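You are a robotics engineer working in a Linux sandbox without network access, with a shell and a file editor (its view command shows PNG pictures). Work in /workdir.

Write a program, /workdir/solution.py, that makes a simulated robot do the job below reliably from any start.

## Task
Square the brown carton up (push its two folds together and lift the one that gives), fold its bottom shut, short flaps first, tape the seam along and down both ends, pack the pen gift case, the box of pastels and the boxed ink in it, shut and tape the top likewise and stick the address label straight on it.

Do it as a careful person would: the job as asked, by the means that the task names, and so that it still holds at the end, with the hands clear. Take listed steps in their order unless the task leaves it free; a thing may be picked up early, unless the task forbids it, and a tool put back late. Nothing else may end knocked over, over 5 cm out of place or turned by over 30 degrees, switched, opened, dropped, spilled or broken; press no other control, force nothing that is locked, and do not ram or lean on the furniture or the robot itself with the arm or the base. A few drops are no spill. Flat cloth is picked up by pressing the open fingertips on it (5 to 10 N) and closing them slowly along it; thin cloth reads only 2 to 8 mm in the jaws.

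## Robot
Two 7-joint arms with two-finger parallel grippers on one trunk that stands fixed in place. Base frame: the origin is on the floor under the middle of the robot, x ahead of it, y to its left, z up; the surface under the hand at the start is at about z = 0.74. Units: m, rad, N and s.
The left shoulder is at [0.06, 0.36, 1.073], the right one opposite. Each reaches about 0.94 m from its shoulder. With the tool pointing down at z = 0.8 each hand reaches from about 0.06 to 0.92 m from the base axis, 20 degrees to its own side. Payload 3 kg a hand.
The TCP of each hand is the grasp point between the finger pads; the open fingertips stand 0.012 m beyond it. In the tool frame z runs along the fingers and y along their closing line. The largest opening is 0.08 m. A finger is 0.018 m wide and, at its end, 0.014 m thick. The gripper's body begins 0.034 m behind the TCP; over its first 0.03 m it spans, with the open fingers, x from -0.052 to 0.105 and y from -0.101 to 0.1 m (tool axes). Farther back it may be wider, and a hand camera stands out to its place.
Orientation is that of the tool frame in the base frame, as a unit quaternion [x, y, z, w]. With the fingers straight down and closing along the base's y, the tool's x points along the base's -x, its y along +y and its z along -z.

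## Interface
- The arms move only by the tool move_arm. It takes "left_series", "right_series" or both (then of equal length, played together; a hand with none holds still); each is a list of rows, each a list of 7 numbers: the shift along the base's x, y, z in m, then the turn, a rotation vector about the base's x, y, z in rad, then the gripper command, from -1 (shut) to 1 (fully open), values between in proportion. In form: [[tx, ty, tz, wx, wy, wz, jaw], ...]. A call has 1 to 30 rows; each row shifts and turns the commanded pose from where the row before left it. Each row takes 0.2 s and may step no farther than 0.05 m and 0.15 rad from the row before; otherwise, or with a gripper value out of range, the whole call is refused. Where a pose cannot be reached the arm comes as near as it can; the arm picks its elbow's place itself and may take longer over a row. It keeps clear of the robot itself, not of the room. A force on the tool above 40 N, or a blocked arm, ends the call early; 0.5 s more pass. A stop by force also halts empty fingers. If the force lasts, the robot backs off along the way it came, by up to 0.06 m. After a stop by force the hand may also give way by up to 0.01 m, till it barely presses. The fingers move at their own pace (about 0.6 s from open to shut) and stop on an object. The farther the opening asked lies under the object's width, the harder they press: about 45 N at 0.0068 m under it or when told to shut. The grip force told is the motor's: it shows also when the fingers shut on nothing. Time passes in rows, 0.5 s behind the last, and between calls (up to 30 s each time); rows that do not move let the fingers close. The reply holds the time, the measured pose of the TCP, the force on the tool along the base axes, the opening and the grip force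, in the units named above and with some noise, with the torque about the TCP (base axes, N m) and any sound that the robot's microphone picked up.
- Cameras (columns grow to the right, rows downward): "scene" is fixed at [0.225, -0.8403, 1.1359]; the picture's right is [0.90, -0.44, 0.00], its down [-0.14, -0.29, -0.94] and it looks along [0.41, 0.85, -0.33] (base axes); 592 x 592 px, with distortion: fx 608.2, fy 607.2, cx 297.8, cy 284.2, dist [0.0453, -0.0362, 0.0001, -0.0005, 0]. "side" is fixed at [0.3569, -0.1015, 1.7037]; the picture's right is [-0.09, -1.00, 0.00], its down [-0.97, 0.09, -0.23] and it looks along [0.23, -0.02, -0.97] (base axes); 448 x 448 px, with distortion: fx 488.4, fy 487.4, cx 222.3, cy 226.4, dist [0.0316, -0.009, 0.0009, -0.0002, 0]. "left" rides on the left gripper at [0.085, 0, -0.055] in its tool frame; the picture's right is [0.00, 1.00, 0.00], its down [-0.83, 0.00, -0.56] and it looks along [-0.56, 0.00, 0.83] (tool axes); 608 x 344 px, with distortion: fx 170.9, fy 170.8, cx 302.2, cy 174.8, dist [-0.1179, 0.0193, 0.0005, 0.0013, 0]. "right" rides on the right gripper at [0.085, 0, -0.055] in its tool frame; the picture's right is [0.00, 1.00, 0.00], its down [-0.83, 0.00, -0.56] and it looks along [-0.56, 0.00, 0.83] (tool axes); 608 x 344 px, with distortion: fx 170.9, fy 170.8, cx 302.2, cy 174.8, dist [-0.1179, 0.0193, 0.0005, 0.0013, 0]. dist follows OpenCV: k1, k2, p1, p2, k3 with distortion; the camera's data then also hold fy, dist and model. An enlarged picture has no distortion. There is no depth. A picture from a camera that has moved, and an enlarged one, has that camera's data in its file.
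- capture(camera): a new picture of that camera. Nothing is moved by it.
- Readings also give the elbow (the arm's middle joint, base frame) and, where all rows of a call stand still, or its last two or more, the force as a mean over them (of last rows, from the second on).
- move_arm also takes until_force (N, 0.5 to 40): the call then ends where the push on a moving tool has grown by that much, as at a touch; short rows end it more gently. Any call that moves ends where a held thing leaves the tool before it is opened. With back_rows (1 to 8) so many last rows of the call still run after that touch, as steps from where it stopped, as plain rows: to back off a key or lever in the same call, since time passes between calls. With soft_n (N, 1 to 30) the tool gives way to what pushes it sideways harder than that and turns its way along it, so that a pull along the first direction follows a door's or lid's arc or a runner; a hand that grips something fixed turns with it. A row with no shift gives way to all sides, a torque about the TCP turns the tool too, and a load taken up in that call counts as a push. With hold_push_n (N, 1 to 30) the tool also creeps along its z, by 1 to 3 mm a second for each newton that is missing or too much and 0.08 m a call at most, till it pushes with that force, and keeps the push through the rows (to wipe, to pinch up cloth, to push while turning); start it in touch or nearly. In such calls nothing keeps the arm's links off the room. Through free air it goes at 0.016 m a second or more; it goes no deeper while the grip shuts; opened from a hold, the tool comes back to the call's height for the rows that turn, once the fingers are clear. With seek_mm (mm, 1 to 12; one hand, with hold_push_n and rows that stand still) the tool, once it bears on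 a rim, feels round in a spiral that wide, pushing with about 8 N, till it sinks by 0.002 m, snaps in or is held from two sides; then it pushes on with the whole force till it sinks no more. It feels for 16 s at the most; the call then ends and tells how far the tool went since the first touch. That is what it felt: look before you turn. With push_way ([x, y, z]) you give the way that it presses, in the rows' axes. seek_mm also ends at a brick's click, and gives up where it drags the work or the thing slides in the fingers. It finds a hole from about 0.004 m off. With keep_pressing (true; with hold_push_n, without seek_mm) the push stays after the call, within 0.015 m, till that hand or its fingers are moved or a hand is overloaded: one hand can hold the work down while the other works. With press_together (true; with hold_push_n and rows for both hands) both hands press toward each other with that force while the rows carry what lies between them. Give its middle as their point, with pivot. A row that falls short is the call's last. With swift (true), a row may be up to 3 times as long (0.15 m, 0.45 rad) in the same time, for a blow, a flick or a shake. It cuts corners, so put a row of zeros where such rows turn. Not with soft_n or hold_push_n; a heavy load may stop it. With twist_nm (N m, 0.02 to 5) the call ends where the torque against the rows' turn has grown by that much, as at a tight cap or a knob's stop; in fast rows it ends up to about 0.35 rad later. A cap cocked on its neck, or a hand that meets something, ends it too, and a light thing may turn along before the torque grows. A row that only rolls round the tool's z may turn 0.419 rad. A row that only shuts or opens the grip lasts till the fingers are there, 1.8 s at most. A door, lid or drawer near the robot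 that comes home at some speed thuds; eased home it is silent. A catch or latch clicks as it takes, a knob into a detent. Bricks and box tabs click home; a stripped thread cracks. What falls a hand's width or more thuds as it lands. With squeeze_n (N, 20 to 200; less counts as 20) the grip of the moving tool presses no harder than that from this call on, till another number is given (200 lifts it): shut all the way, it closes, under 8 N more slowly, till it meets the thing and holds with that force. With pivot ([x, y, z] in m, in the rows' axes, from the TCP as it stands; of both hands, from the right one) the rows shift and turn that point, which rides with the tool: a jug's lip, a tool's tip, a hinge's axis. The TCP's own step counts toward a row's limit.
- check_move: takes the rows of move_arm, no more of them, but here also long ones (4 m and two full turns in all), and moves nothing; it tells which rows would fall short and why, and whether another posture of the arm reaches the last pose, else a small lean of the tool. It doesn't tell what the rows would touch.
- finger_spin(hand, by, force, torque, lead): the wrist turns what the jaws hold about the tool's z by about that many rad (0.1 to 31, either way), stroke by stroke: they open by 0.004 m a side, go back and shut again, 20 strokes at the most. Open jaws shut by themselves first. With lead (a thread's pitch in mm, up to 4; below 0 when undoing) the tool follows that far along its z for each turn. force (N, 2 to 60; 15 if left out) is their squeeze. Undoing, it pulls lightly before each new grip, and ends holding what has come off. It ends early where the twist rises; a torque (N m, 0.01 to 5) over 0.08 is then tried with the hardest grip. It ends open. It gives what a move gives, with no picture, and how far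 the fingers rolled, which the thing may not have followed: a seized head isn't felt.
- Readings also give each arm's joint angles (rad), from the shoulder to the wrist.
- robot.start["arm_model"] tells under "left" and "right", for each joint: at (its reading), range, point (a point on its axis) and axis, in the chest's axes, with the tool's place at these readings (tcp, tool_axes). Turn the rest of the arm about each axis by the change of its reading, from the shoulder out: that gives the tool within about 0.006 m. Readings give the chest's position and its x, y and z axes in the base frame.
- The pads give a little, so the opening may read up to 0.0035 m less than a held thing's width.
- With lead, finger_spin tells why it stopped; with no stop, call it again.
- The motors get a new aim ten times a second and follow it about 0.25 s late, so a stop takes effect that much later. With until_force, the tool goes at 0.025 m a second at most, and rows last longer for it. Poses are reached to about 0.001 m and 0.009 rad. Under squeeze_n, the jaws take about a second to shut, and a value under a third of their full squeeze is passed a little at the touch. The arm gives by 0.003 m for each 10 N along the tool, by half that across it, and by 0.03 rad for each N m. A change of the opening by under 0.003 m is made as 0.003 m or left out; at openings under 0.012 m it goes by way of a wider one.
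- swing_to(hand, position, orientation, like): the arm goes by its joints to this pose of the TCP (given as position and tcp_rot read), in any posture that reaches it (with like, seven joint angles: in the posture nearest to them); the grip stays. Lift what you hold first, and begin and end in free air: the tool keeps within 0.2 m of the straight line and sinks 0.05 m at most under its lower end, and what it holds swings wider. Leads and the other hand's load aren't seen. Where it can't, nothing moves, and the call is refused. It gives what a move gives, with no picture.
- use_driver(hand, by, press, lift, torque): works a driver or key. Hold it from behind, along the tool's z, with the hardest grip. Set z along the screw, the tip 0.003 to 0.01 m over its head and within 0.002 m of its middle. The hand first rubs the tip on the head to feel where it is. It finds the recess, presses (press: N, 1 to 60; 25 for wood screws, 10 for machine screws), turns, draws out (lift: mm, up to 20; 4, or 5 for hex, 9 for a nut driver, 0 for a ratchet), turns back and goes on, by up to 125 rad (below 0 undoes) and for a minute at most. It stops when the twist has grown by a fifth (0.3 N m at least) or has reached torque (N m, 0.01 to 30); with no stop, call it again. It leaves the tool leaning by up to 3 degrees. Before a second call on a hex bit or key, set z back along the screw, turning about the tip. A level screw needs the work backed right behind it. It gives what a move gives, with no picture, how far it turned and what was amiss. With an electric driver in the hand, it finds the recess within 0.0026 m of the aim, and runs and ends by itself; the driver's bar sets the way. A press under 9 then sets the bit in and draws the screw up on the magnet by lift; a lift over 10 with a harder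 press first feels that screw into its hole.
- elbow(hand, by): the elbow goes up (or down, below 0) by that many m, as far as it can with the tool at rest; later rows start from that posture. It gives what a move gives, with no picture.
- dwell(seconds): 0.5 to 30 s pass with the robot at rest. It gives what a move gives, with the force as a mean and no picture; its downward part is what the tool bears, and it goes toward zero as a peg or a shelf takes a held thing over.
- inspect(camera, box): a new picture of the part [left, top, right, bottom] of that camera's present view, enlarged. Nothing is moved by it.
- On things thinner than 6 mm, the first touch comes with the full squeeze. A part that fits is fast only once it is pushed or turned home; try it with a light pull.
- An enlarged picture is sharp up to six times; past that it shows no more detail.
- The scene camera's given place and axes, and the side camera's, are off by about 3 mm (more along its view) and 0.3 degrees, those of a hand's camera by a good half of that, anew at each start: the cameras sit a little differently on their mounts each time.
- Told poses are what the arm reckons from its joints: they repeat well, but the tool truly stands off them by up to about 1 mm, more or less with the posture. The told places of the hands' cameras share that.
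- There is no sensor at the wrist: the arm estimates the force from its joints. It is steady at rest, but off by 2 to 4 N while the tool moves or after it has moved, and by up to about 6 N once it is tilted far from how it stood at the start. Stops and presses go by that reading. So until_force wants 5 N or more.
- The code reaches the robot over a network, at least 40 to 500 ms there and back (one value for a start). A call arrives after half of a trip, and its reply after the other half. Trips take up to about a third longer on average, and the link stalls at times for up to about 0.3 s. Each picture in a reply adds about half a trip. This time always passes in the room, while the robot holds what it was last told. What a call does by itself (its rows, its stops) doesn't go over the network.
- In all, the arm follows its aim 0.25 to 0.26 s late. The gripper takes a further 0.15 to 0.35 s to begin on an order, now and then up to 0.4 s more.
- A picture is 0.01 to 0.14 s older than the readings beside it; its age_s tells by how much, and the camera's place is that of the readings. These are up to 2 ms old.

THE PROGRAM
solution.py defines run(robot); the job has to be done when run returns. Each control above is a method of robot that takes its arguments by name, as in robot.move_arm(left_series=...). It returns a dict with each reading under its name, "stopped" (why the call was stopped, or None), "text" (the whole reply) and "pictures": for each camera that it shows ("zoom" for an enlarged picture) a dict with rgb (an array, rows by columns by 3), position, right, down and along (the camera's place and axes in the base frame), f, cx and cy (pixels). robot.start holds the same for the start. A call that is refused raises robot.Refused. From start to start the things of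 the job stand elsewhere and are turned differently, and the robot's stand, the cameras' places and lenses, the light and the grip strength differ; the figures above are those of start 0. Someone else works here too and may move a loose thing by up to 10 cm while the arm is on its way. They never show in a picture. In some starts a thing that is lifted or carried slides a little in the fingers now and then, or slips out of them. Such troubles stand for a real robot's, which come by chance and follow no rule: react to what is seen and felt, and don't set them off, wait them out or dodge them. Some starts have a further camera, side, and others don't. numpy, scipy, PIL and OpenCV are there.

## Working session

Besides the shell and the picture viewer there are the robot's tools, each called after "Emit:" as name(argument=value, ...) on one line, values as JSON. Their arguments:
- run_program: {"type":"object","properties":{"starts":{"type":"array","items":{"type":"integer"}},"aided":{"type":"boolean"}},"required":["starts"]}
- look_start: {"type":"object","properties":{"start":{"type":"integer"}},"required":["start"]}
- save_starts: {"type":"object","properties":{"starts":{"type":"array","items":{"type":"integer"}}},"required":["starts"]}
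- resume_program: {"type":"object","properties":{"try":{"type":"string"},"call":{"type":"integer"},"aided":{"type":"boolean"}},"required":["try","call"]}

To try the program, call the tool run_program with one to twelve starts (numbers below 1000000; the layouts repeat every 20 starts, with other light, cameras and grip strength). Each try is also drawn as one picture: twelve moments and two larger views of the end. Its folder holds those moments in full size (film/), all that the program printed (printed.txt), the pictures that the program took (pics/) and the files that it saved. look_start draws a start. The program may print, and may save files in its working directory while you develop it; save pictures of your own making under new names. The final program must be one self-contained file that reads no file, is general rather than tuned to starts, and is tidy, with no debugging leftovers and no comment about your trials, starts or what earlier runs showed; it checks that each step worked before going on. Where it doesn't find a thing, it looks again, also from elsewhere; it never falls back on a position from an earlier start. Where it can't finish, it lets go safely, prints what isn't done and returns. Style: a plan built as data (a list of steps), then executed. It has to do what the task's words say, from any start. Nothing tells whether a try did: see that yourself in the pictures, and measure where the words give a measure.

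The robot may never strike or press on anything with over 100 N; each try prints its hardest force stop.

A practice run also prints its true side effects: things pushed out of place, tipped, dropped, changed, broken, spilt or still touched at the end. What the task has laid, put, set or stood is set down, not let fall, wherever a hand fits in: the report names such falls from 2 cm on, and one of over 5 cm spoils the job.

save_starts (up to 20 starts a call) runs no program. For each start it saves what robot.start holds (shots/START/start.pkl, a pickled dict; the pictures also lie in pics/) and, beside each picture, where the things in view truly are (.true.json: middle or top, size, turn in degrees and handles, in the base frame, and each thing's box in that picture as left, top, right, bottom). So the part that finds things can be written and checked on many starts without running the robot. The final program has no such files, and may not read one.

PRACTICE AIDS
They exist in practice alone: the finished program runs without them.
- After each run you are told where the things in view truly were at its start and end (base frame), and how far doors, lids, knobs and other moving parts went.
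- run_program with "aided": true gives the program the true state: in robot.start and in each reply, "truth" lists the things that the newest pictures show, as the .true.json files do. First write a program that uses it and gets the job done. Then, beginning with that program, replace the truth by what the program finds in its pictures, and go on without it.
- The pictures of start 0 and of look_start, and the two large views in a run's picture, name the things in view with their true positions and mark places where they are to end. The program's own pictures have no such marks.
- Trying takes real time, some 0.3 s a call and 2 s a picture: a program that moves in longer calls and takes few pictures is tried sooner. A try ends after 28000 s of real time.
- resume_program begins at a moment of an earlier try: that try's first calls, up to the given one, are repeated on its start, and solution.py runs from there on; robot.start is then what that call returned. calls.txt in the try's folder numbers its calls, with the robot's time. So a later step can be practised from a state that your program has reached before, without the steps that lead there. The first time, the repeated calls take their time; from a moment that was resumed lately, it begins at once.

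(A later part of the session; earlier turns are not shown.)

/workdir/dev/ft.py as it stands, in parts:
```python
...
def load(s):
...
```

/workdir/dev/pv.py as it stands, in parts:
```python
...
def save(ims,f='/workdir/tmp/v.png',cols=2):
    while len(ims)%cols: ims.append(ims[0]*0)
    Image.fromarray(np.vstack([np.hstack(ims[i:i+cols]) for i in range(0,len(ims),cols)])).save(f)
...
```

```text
truly, at the start (base frame, m): brown carton middle [0.57, -0.264, 0.742], turned -91.0 degrees; pen gift case middle [0.44, 0.055, 0.753], turned -104.0 degrees; brown carton inside top [0.528, -0.263, 0.813], turned -91.0 degrees; box of pastels middle [0.556, 0.069, 0.752], turned -92.0 degrees; boxed ink middle [0.537, -0.065, 0.766], turned 165.0 degrees; address label middle [0.647, 0.003, 0.815], turned -104.0 degrees; brown carton back bottom flap middle [0.485, -0.403, 0.751], turned to 0.0 degrees (shut 90.0, open 0.0); brown carton front bottom flap middle [0.487, -0.263, 0.742], turned to 0.0 degrees (shut 90.0, open 0.0); brown carton right bottom flap middle [0.488, -0.438, 0.744], turned to -0.0 degrees (shut 90.0, open 0.0); brown carton left bottom flap middle [0.491, -0.228, 0.748], turned to 0.0 degrees (shut 90.0, open 0.0); brown carton back wall middle [0.568, -0.404, 0.751], turned to 178.0 degrees (shut 90.0, open 0.0); brown carton right wall middle [0.568, -0.439, 0.744], turned to 2.0 degrees (shut 90.0, open 0.0); brown carton left wall middle [0.571, -0.229, 0.748], turned to 2.0 degrees (shut 90.0, open 0.0); brown carton back top flap middle [0.652, -0.405, 0.751], turned to 0.0 degrees (shut 90.0, open 0.0); label feeder middle [0.672, -0.004, 0.777], turned -104.0 degrees; brown carton right top flap middle [0.648, -0.44, 0.744], turned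 to -0.0 degrees (shut 90.0, open 0.0)
truly, at the end (base frame, m): brown carton middle [0.439, -0.207, 0.79], turned 39.0 degrees; pen gift case middle [0.494, -0.297, 0.76], turned 51.0 degrees; brown carton inside top [0.484, -0.263, 0.748], turned 39.0 degrees; box of pastels middle [0.451, -0.267, 0.759], turned 51.0 degrees; boxed ink middle [0.476, -0.25, 0.798], turned 39.0 degrees; address label middle [0.47, -0.247, 0.84], turned -52.0 degrees; brown carton left top flap middle [0.429, -0.307, 0.834], turned to 90.0 degrees (shut 90.0, open 0.0); brown carton left wall middle [0.401, -0.33, 0.79], turned to 89.4 degrees (shut 90.0, open 0.0); brown carton back top flap middle [0.508, -0.291, 0.838], turned to 90.3 degrees (shut 90.0, open 0.0); blue tape gun middle [0.621, -0.59, 0.769], turned -2.0 degrees; brown carton back wall middle [0.53, -0.319, 0.79], turned to 90.6 degrees (shut 90.0, open 0.0); brown carton front top flap middle [0.461, -0.235, 0.838], turned to 90.3 degrees (shut 90.0, open 0.0); brown carton left bottom flap middle [0.429, -0.307, 0.745], turned to 89.7 degrees (shut 90.0, open 0.0); brown carton right top flap middle [0.54, -0.219, 0.834], turned to 90.0 degrees (shut 90.0, open 0.0); brown carton back bottom flap middle [0.508, -0.291, 0.742], turned to 90.0 degrees (shut 90.0, open 0.0)
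truly, parts that move: brown carton back bottom flap turns from 90 (shut) to 0 (open) degrees: 0 at the start, -0.6 to 90.4 on the way, 90 at the end; brown carton front bottom flap turns from 90 (shut) to 0 (open) degrees: 0 at the start, 0 to 90.4 on the way, 90 at the end; brown carton right bottom flap turns from 90 (shut) to 0 (open) degrees: -0 at the start, -0 to 161.1 on the way, 89.7 at the end; brown carton left bottom flap turns from 90 (shut) to 0 (open) degrees: 0 at the start, 0 to 158.5 on the way, 89.7 at the end; brown carton back wall turns from 90 (shut) to 0 (open) degrees: 178 at the start, 45 to 178 on the way, 90.6 at the end; brown carton right wall turns from 90 (shut) to 0 (open) degrees: 2 at the start, 2 to 135 on the way, 89.4 at the end; brown carton left wall turns from 90 (shut) to 0 (open) degrees: 2 at the start, 2 to 135 on the way, 89.4 at the end; brown carton back top flap turns from 90 (shut) to 0 (open) degrees: 0 at the start, -133.6 to 90.4 on the way, 90.3 at the end
Done.

start 202: the program ran to its end; ended at 1190 s after 504 calls; force stops 0; side effects: none; picture: runs/152_start202/film.png
truly, at the start (base frame, m): brown carton middle [0.498, -0.164, 0.742], turned -10.0 degrees; pen gift case middle [0.446, 0.208, 0.753], turned -87.0 degrees; brown carton inside top [0.491, -0.206, 0.813], turned -10.0 degrees; box of pastels middle [0.551, 0.182, 0.752], turned -108.0 degrees; boxed ink middle [0.595, 0.031, 0.766], turned 36.0 degrees; address label middle [0.723, 0.154, 0.815], turned -76.0 degrees; label feeder middle [0.748, 0.16, 0.777], turned -76.0 degrees; brown carton left bottom flap middle [0.45, -0.237, 0.748], turned to 0.0 degrees (shut 90.0, open 0.0); brown carton front bottom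 flap middle [0.484, -0.247, 0.742], turned to 0.0 degrees (shut 90.0, open 0.0); brown carton back bottom flap middle [0.621, -0.272, 0.751], turned to 0.0 degrees (shut 90.0, open 0.0); brown carton left wall middle [0.464, -0.158, 0.748], turned to 2.0 degrees (shut 90.0, open 0.0); brown carton back wall middle [0.636, -0.189, 0.751], turned to 178.0 degrees (shut 90.0, open 0.0); blue tape gun middle [0.59, -0.398, 0.769], turned -3.0 degrees; brown carton left top flap middle [0.478, -0.079, 0.748], turned to 0.0 degrees (shut 90.0, open 0.0); brown carton front top flap middle [0.513, -0.082, 0.742], turned to 0.0 degrees (shut 90.0, open 0.0); brown carton back top flap middle [0.651, -0.107, 0.751], turned to 0.0 degrees (shut 90.0, open 0.0)
truly, at the end (base frame, m): brown carton middle [0.465, -0.117, 0.79], turned 39.0 degrees; pen gift case middle [0.529, -0.196, 0.76], turned 52.0 degrees; brown carton inside top [0.51, -0.173, 0.748], turned 39.0 degrees; box of pastels middle [0.476, -0.175, 0.759], turned -127.0 degrees; boxed ink middle [0.503, -0.158, 0.798], turned 130.0 degrees; address label middle [0.506, -0.15, 0.84], turned -50.0 degrees; blue tape gun middle [0.598, -0.396, 0.769], turned -2.0 degrees; brown carton left top flap middle [0.456, -0.218, 0.834], turned to 90.0 degrees (shut 90.0, open 0.0); brown carton left wall middle [0.428, -0.24, 0.79], turned to 89.7 degrees (shut 90.0, open 0.0); brown carton back top flap middle [0.534, -0.201, 0.838], turned to 90.3 degrees (shut 90.0, open 0.0)
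truly, parts that move: brown carton left bottom flap turns from 90 (shut) to 0 (open) degrees: 0 at the start, 0 to 159.8 on the way, 89.7 at the end; brown carton front bottom flap turns from 90 (shut) to 0 (open) degrees: 0 at the start, 0 to 90.3 on the way, 90 at the end; brown carton back bottom flap turns from 90 (shut) to 0 (open) degrees: 0 at the start, -0.2 to 90.4 on the way, 90 at the end; brown carton left wall turns from 90 (shut) to 0 (open) degrees: 2 at the start, 2 to 135 on the way, 89.7 at the end; brown carton back wall turns from 90 (shut) to 0 (open) degrees: 178 at the start, 45 to 178 on the way, 90.3 at the end; brown carton left top flap turns from 90 (shut) to 0 (open) degrees: 0 at the start, -2.3 to 147.3 on the way, 90 at the end; brown carton front top flap turns from 90 (shut) to 0 (open) degrees: 0 at the start, -136.2 to 90.3 on the way, 90.3 at the end; brown carton back top flap turns from 90 (shut) to 0 (open) degrees: 0 at the start, -133.6 to 90.4 on the way, 90.3 at the end
make room: the fingers shut on nothing
Done.

start 201: the program ran to its end; ended at 1070 s after 519 calls; force stops 0; side effects: none; picture: runs/152_start201/film.png
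truly, at the start (base frame, m): brown carton middle [0.506, -0.248, 0.742], turned -97.0 degrees; pen gift case middle [0.371, 0.056, 0.753], turned 68.0 degrees; brown carton inside top [0.464, -0.243, 0.813], turned -97.0 degrees; box of pastels middle [0.488, -0.074, 0.752], turned 26.0 degrees; boxed ink middle [0.612, -0.114, 0.766], turned 92.0 degrees; address label middle [0.552, 0.049, 0.815], turned -82.0 degrees; label feeder middle [0.577, 0.053, 0.777], turned -82.0 degrees; brown carton back wall middle [0.489, -0.387, 0.751], turned to 178.0 degrees (shut 90.0, open 0.0); brown carton back bottom flap middle [0.405, -0.376, 0.751], turned to 0.0 degrees (shut 90.0, open 0.0); brown carton back top flap middle [0.572, -0.397, 0.751], turned to 0.0 degrees (shut 90.0, open 0.0); brown carton front bottom flap middle [0.423, -0.237, 0.742], turned to 0.0 degrees (shut 90.0, open 0.0); brown carton left bottom flap middle [0.431, -0.203, 0.748], turned to 0.0 degrees (shut 90.0, open 0.0); brown carton left wall middle [0.51, -0.213, 0.748], turned to 2.0 degrees (shut 90.0, open 0.0); brown carton front top flap middle [0.589, -0.258, 0.742], turned to 0.0 degrees (shut 90.0, open 0.0); brown carton left top flap middle [0.589, -0.223, 0.748], turned to 0.0 degrees (shut 90.0, open 0.0); blue tape gun middle [0.542, -0.615, 0.769], turned 4.0 degrees
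truly, at the end (base frame, m): brown carton middle [0.442, -0.208, 0.79], turned 38.0 degrees; pen gift case middle [0.497, -0.298, 0.76], turned -131.0 degrees; brown carton inside top [0.487, -0.265, 0.748], turned 38.0 degrees; box of pastels middle [0.453, -0.267, 0.759], turned 49.0 degrees; boxed ink middle [0.479, -0.252, 0.798], turned -142.0 degrees; address label middle [0.476, -0.245, 0.84], turned -51.0 degrees; blue tape gun middle [0.545, -0.616, 0.769], turned 4.0 degrees; brown carton left top flap middle [0.431, -0.307, 0.834], turned to 90.0 degrees (shut 90.0, open 0.0); brown carton left wall middle [0.404, -0.33, 0.79], turned to 88.7 degrees (shut 90.0, open 0.0); brown carton back top flap middle [0.511, -0.291, 0.838], turned to 90.3 degrees (shut 90.0, open 0.0); brown carton back wall middle [0.533, -0.32, 0.79], turned to 91.3 degrees (shut 90.0, open 0.0); label feeder middle [0.577, 0.053, 0.777], turned -82.0 degrees; brown carton front top flap middle [0.464, -0.236, 0.838], turned to 90.3 degrees (shut 90.0, open 0.0); brown carton left bottom flap middle [0.431, -0.307, 0.745], turned to 89.7 degrees (shut 90.0, open 0.0); brown carton right top flap middle [0.544, -0.221, 0.834], turned to 90.0 degrees (shut 90.0, open 0.0); brown carton back bottom flap middle [0.511, -0.291, 0.742], turned to 90.0 degrees (shut 90.0, open 0.0)
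truly, parts that move: brown carton back wall turns from 90 (shut) to 0 (open) degrees: 178 at the start, 45 to 178 on the way, 91.3 at the end; brown carton back bottom flap turns from 90 (shut) to 0 (open) degrees: 0 at the start, 0 to 90.3 on the way, 90 at the end; brown carton back top flap turns from 90 (shut) to 0 (open) degrees: 0 at the start, -134.4 to 90.4 on the way, 90.3 at the end; brown carton front bottom flap turns from 90 (shut) to 0 (open) degrees: 0 at the start, 0 to 90.3 on the way, 90 at the end; brown carton left bottom flap turns from 90 (shut) to 0 (open) degrees: 0 at the start, 0 to 157.9 on the way, 89.7 at the end; brown carton left wall turns from 90 (shut) to 0 (open) degrees: 2 at the start, 2 to 135 on the way, 88.7 at the end; brown carton front top flap turns from 90 (shut) to 0 (open) degrees: 0 at the start, -137.3 to 90.4 on the way, 90.3 at the end; brown carton left top flap turns from 90 (shut) to 0 (open) degrees: 0 at the start, -1.7 to 147.8 on the way, 90 at the end
Done.
```

```bash
cd /workdir && ls -la solution.py && python dev/tp2.py 152
```

```text
-rw-r--r-- 1 agent agent 103980 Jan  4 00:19 solution.py
```

View /workdir/tmp/v.png

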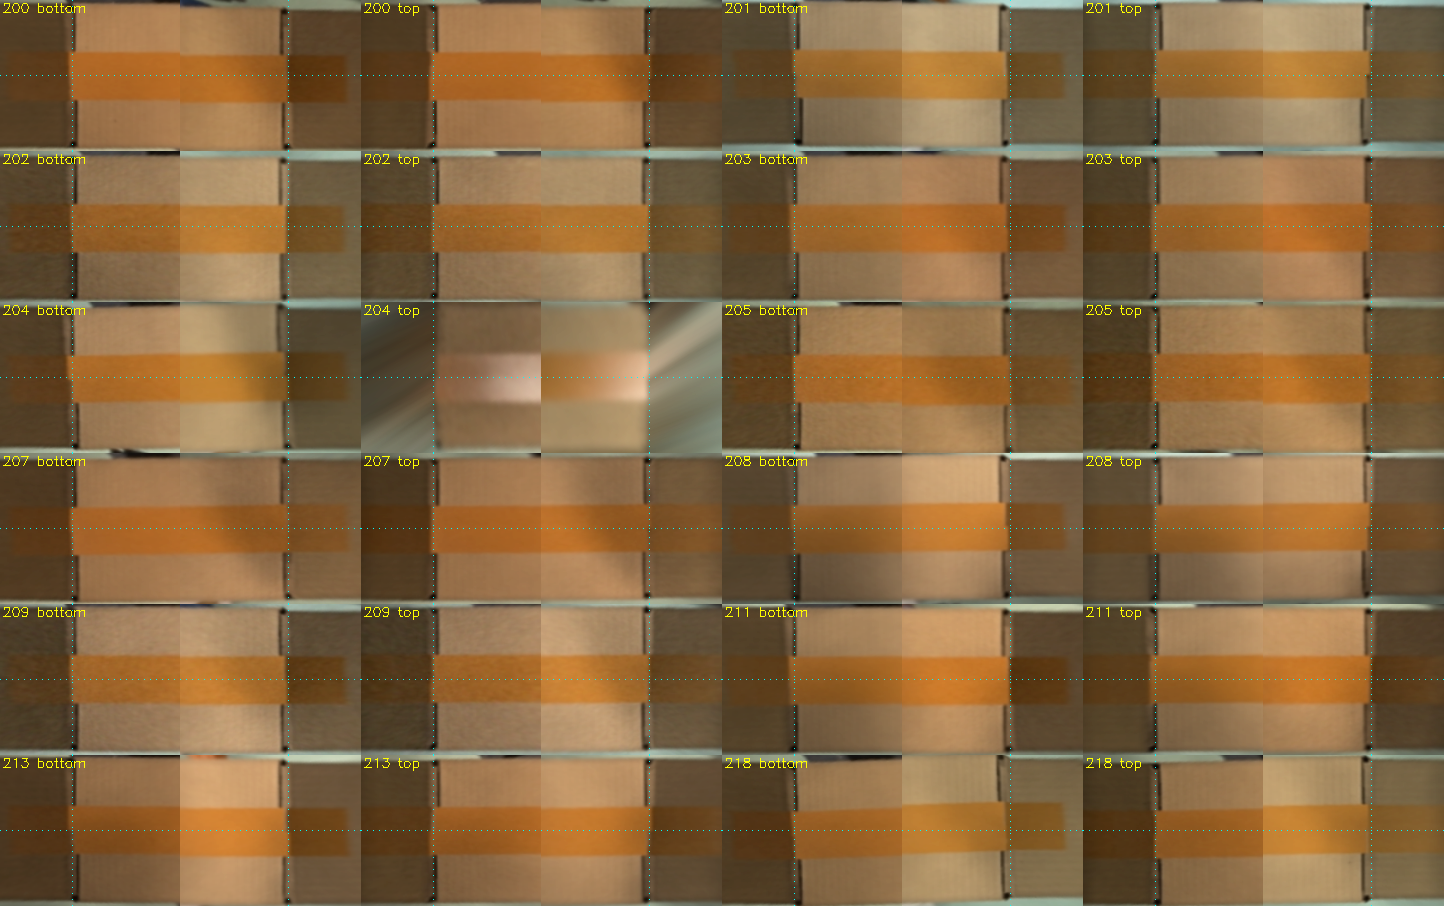

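```bash
cd /workdir && cat dev/tp2.py && ls -la tmp/v.png && ls -d */152* 2>/dev/null | head -20; ls
```

```text
"""tp2 RUN...: unfolded pictures of each taped seam, from a plain run's own pictures"""
import sys; sys.path.insert(0,'/workdir/dev')
from pv import *
from multiprocessing import Pool
def one(d):
    r=d.split('/')[-1]; fs={int(f.split('/')[-1][:3]):f for f in glob.glob(d+'/pics/*.png') if '/000_' not in f}
    pairs=[(fs[n],fs[n+1]) for n in sorted(fs) if 'left' in fs[n] and 'right' in fs.get(n+1,'')]
    tc=[View(pic(f)).table_colour for f in pairs[0]]; res=[]
    for name,shape in (('bottom',BOTTOM_UP.flaps(90,90)),('top',SEALED)):
        best=None
        for p in (pairs[8:len(pairs)-8] if name=='bottom' else pairs[-7:]):
            ps=[json.load(open(f[:-4]+'.json'))['position'] for f in p]; mid=(vec(*ps[0])+ps[1])/2
            if abs(ps[0][2]-1.165)>0.004 or abs(ps[0][0]-ps[1][0])>.01: continue
            vs=[View(pic(f),c) for f,c in zip(p,tc)]
            f=max((fit(vs,shape.faces,BROWN,Spot(*mid[:2],yaw)) for yaw in (-140,-130,-120)),key=lambda f:f.score)
            k=tape_shows(vs,Carton(f.spot,shape,90,(90,90))).sum()
            if f.score>.6 and k>3 and (not best or k>best[0]): best=(k,f,vs,p)
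        if not best: print(r,name,'none'); continue
        k,f,vs,p=best; f=f.spot; z=shape.middle+SHUT_END
        nxt=pairs[pairs.index(p)+1] if p!=pairs[-1] else p
        if abs(json.load(open(nxt[0][:-4]+'.json'))['position'][2]-(TABLE+z+.135))<.004: vs=[View(pic(g),c) for g,c in zip(nxt,tc)]
        s=np.arange(-0.18,0.1805,0.001); y=np.arange(-0.075,0.0755,0.001)
        P=np.zeros((len(y),len(s),3)); P[...,0]=s.clip(-HALF_L,HALF_L); P[...,1]=y[:,None]; P[...,2]=z-(abs(s)-HALF_L).clip(0)
        ims=[cv2.remap(show(v),*v.project(f.world(P)).astype('f4').transpose(2,0,1),cv2.INTER_LINEAR) for v in vs]
        im=np.where((s<0)[None,:,None],*ims).astype('f4'); im=(im*135/im[...,0].mean()).clip(0,255).astype('u1')
        cv2.putText(im,f'{r[9:]} {name}',(2,12),0,.45,(255,255,0),1); im[75,::6]=(0,255,255); im[::6,72]=im[::6,288]=(0,255,255); res.append(im)
    return res
with Pool(6) as P_: out=sum(P_.map(one,sorted(sum((glob.glob(f'/workdir/runs/{r}*') for r in sys.argv[1:]),[]))),[])
save(out[:24],cols=4)
-rw-r--r-- 1 agent agent 1075809 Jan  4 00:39 tmp/v.png
runs/152_start200
runs/152_start201
runs/152_start202
runs/152_start203
runs/152_start204
runs/152_start205
runs/152_start207
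runs/152_start208
runs/152_start209
runs/152_start211
runs/152_start213
runs/152_start218
shots/152
dev
pics
runs
shots
solution.py
src
start0
tmp
```

```bash
cd /workdir && cat runs/152_start204/printed.txt; ls runs/152_start204 runs/152_start204/film; ls runs/152_start204/pics/*.png | tail -24
python - <<'E'
import glob, json
from PIL import Image, ImageDraw
fs=sorted(glob.glob('/workdir/runs/152_start204/pics/*.png'))[-21:]
W,H=608,344
out=Image.new('RGB',(W*3,H*7))
for i,f in enumerate(fs):
    im=Image.open(f).convert('RGB'); im.thumbnail((W,H))
    ImageDraw.Draw(im).text((4,4),f.split('/')[-1],fill=(255,255,0))
    out.paste(im,((i%3)*W,(i//3)*H))
    print(f.split('/')[-1],[round(v,3) for v in json.load(open(f[:-4]+'.json'))['position']])
out.save('/workdir/tmp/v204.png')
E
```

```text
Done.
runs/152_start204:
calls.txt
film
film.png
pics
printed.txt
solution.py

runs/152_start204/film:
00_0s.png
01_35s.png
02_74s.png
03_118s.png
04_174s.png
05_254s.png
06_322s.png
07_451s.png
08_625s.png
09_778s.png
10_913s.png
11_1039s.png
runs/152_start204/pics/372_left.png
runs/152_start204/pics/373_right.png
runs/152_start204/pics/376_left.png
runs/152_start204/pics/379_left.png
runs/152_start204/pics/391_left.png
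runs/152_start204/pics/392_right.png
runs/152_start204/pics/403_left.png
runs/152_start204/pics/404_right.png
runs/152_start204/pics/415_left.png
runs/152_start204/pics/416_right.png
runs/152_start204/pics/418_right.png
runs/152_start204/pics/421_right.png
runs/152_start204/pics/506_left.png
runs/152_start204/pics/507_right.png
runs/152_start204/pics/510_left.png
runs/152_start204/pics/511_right.png
runs/152_start204/pics/514_right.png
runs/152_start204/pics/517_left.png
runs/152_start204/pics/518_right.png
runs/152_start204/pics/529_left.png
runs/152_start204/pics/530_right.png
runs/152_start204/pics/533_left.png
runs/152_start204/pics/551_left.png
runs/152_start204/pics/552_right.png
379_left.png [0.497, 0.068, 0.918]
391_left.png [0.465, -0.05, 1.163]
392_right.png [0.464, -0.539, 1.165]
403_left.png [0.464, -0.05, 1.163]
404_right.png [0.465, -0.54, 1.165]
415_left.png [0.465, -0.05, 1.164]
416_right.png [0.466, -0.54, 1.166]
418_right.png [0.501, -0.656, 1.055]
421_right.png [0.576, -0.657, 0.882]
506_left.png [0.464, -0.049, 1.165]
507_right.png [0.465, -0.537, 1.165]
510_left.png [0.653, -0.177, 0.972]
511_right.png [0.281, -0.408, 0.974]
514_right.png [0.399, -0.598, 1.056]
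517_left.png [0.465, -0.049, 1.165]
518_right.png [0.466, -0.537, 1.165]
529_left.png [0.491, -0.033, 1.164]
530_right.png [0.492, -0.522, 1.165]
533_left.png [0.48, 0.048, 1.053]
551_left.png [0.49, -0.031, 1.164]
552_right.png [0.493, -0.52, 1.165]
```

View /workdir/tmp/v204.png

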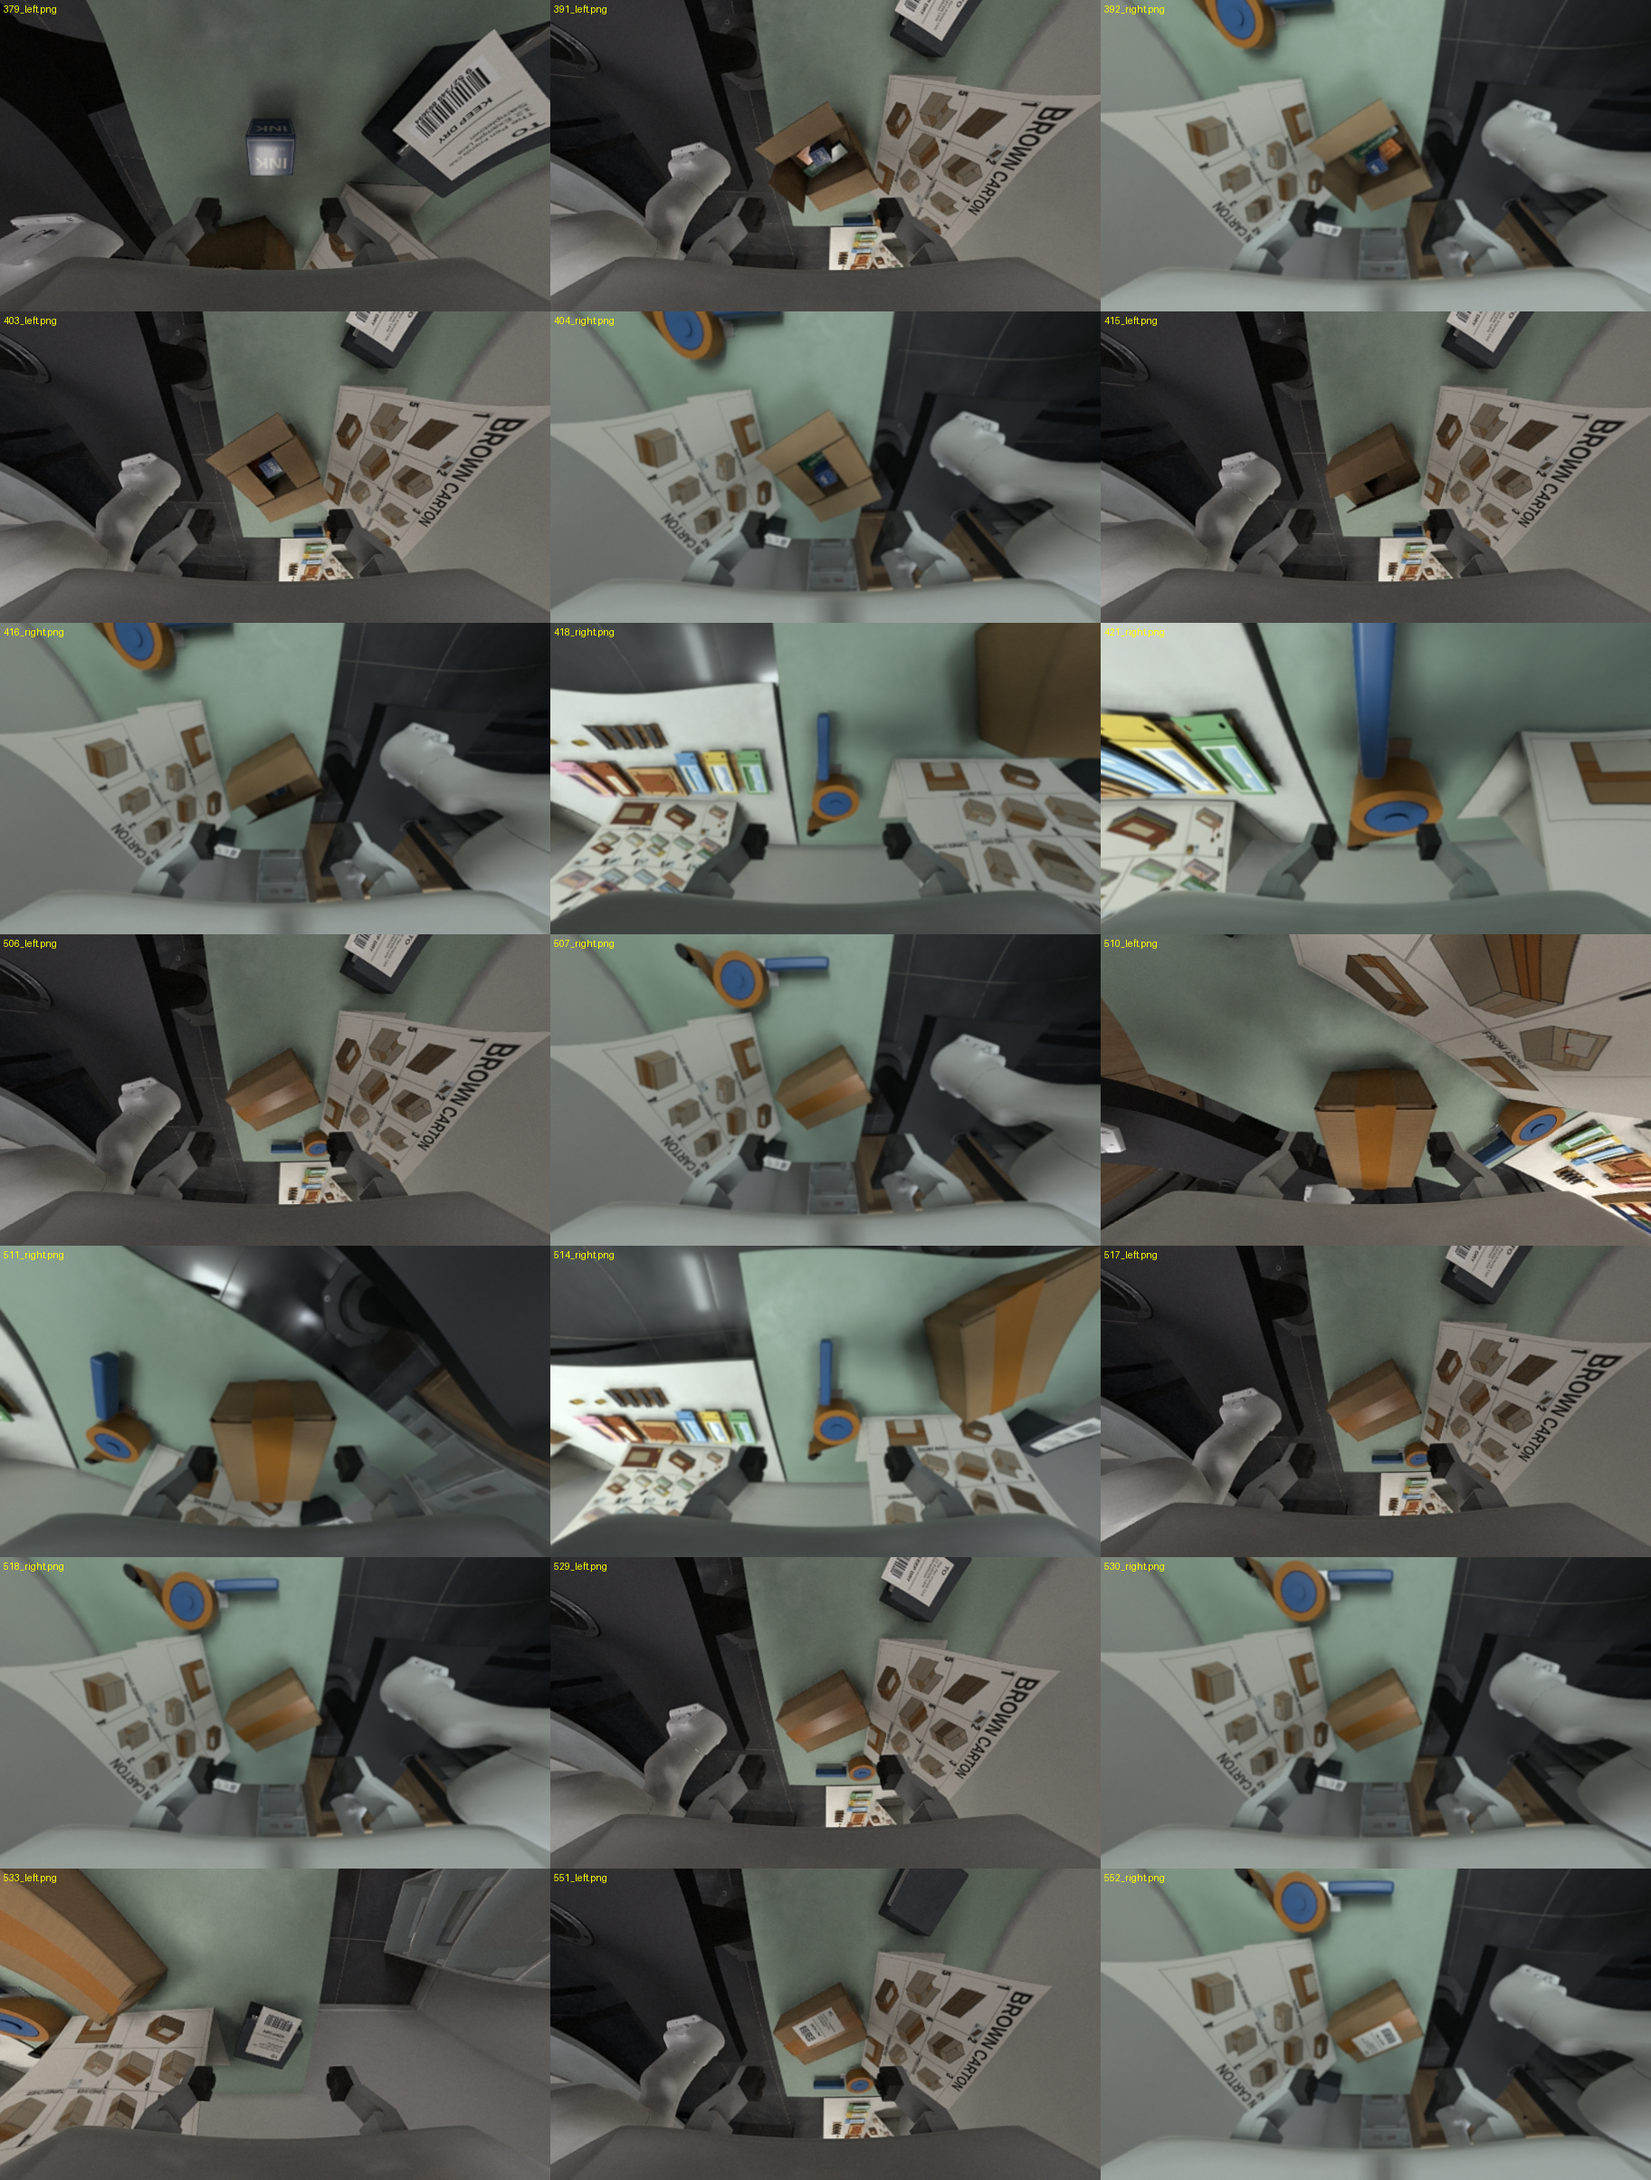

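```bash
cd /workdir && for d in runs/152_*; do cmp -s solution.py $d/solution.py && s=same || s=DIFFERENT; echo "== $d ($s)"; cat $d/printed.txt; done; grep -nE "open\(|truth|pickle|imread|imwrite|np\.load|np\.save" solution.py; grep -nE "^(import|from) " solution.py
```

```text
== runs/152_start200 (same)
tape the bottom: stopped in row 17 (right hand): the held thing left the tool; the commanded pose is now the measured one
Done.
== runs/152_start201 (same)
Done.
== runs/152_start202 (same)
make room: the fingers shut on nothing
Done.
== runs/152_start203 (same)
pack the pen case: the fingers shut on nothing
Done.
== runs/152_start204 (same)
Done.
== runs/152_start205 (same)
make room: stopped in row 5 (left hand): the force on the tool passed its limit at 40 N (the readings are from after the stop); the commanded pose is now the measured one
pack the pastels: stopped in row 6 (left hand): the held thing left the tool; the commanded pose is now the measured one
Done.
== runs/152_start207 (same)
Done.
== runs/152_start208 (same)
Done.
== runs/152_start209 (same)
Done.
== runs/152_start211 (same)
Done.
== runs/152_start213 (same)
Done.
== runs/152_start218 (same)
make room: something is in the hand's way
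Done.
7:import re
8:from collections import namedtuple
9:from itertools import permutations, product
11:import cv2
12:import numpy as np
13:from scipy.spatial.transform import Rotation
```

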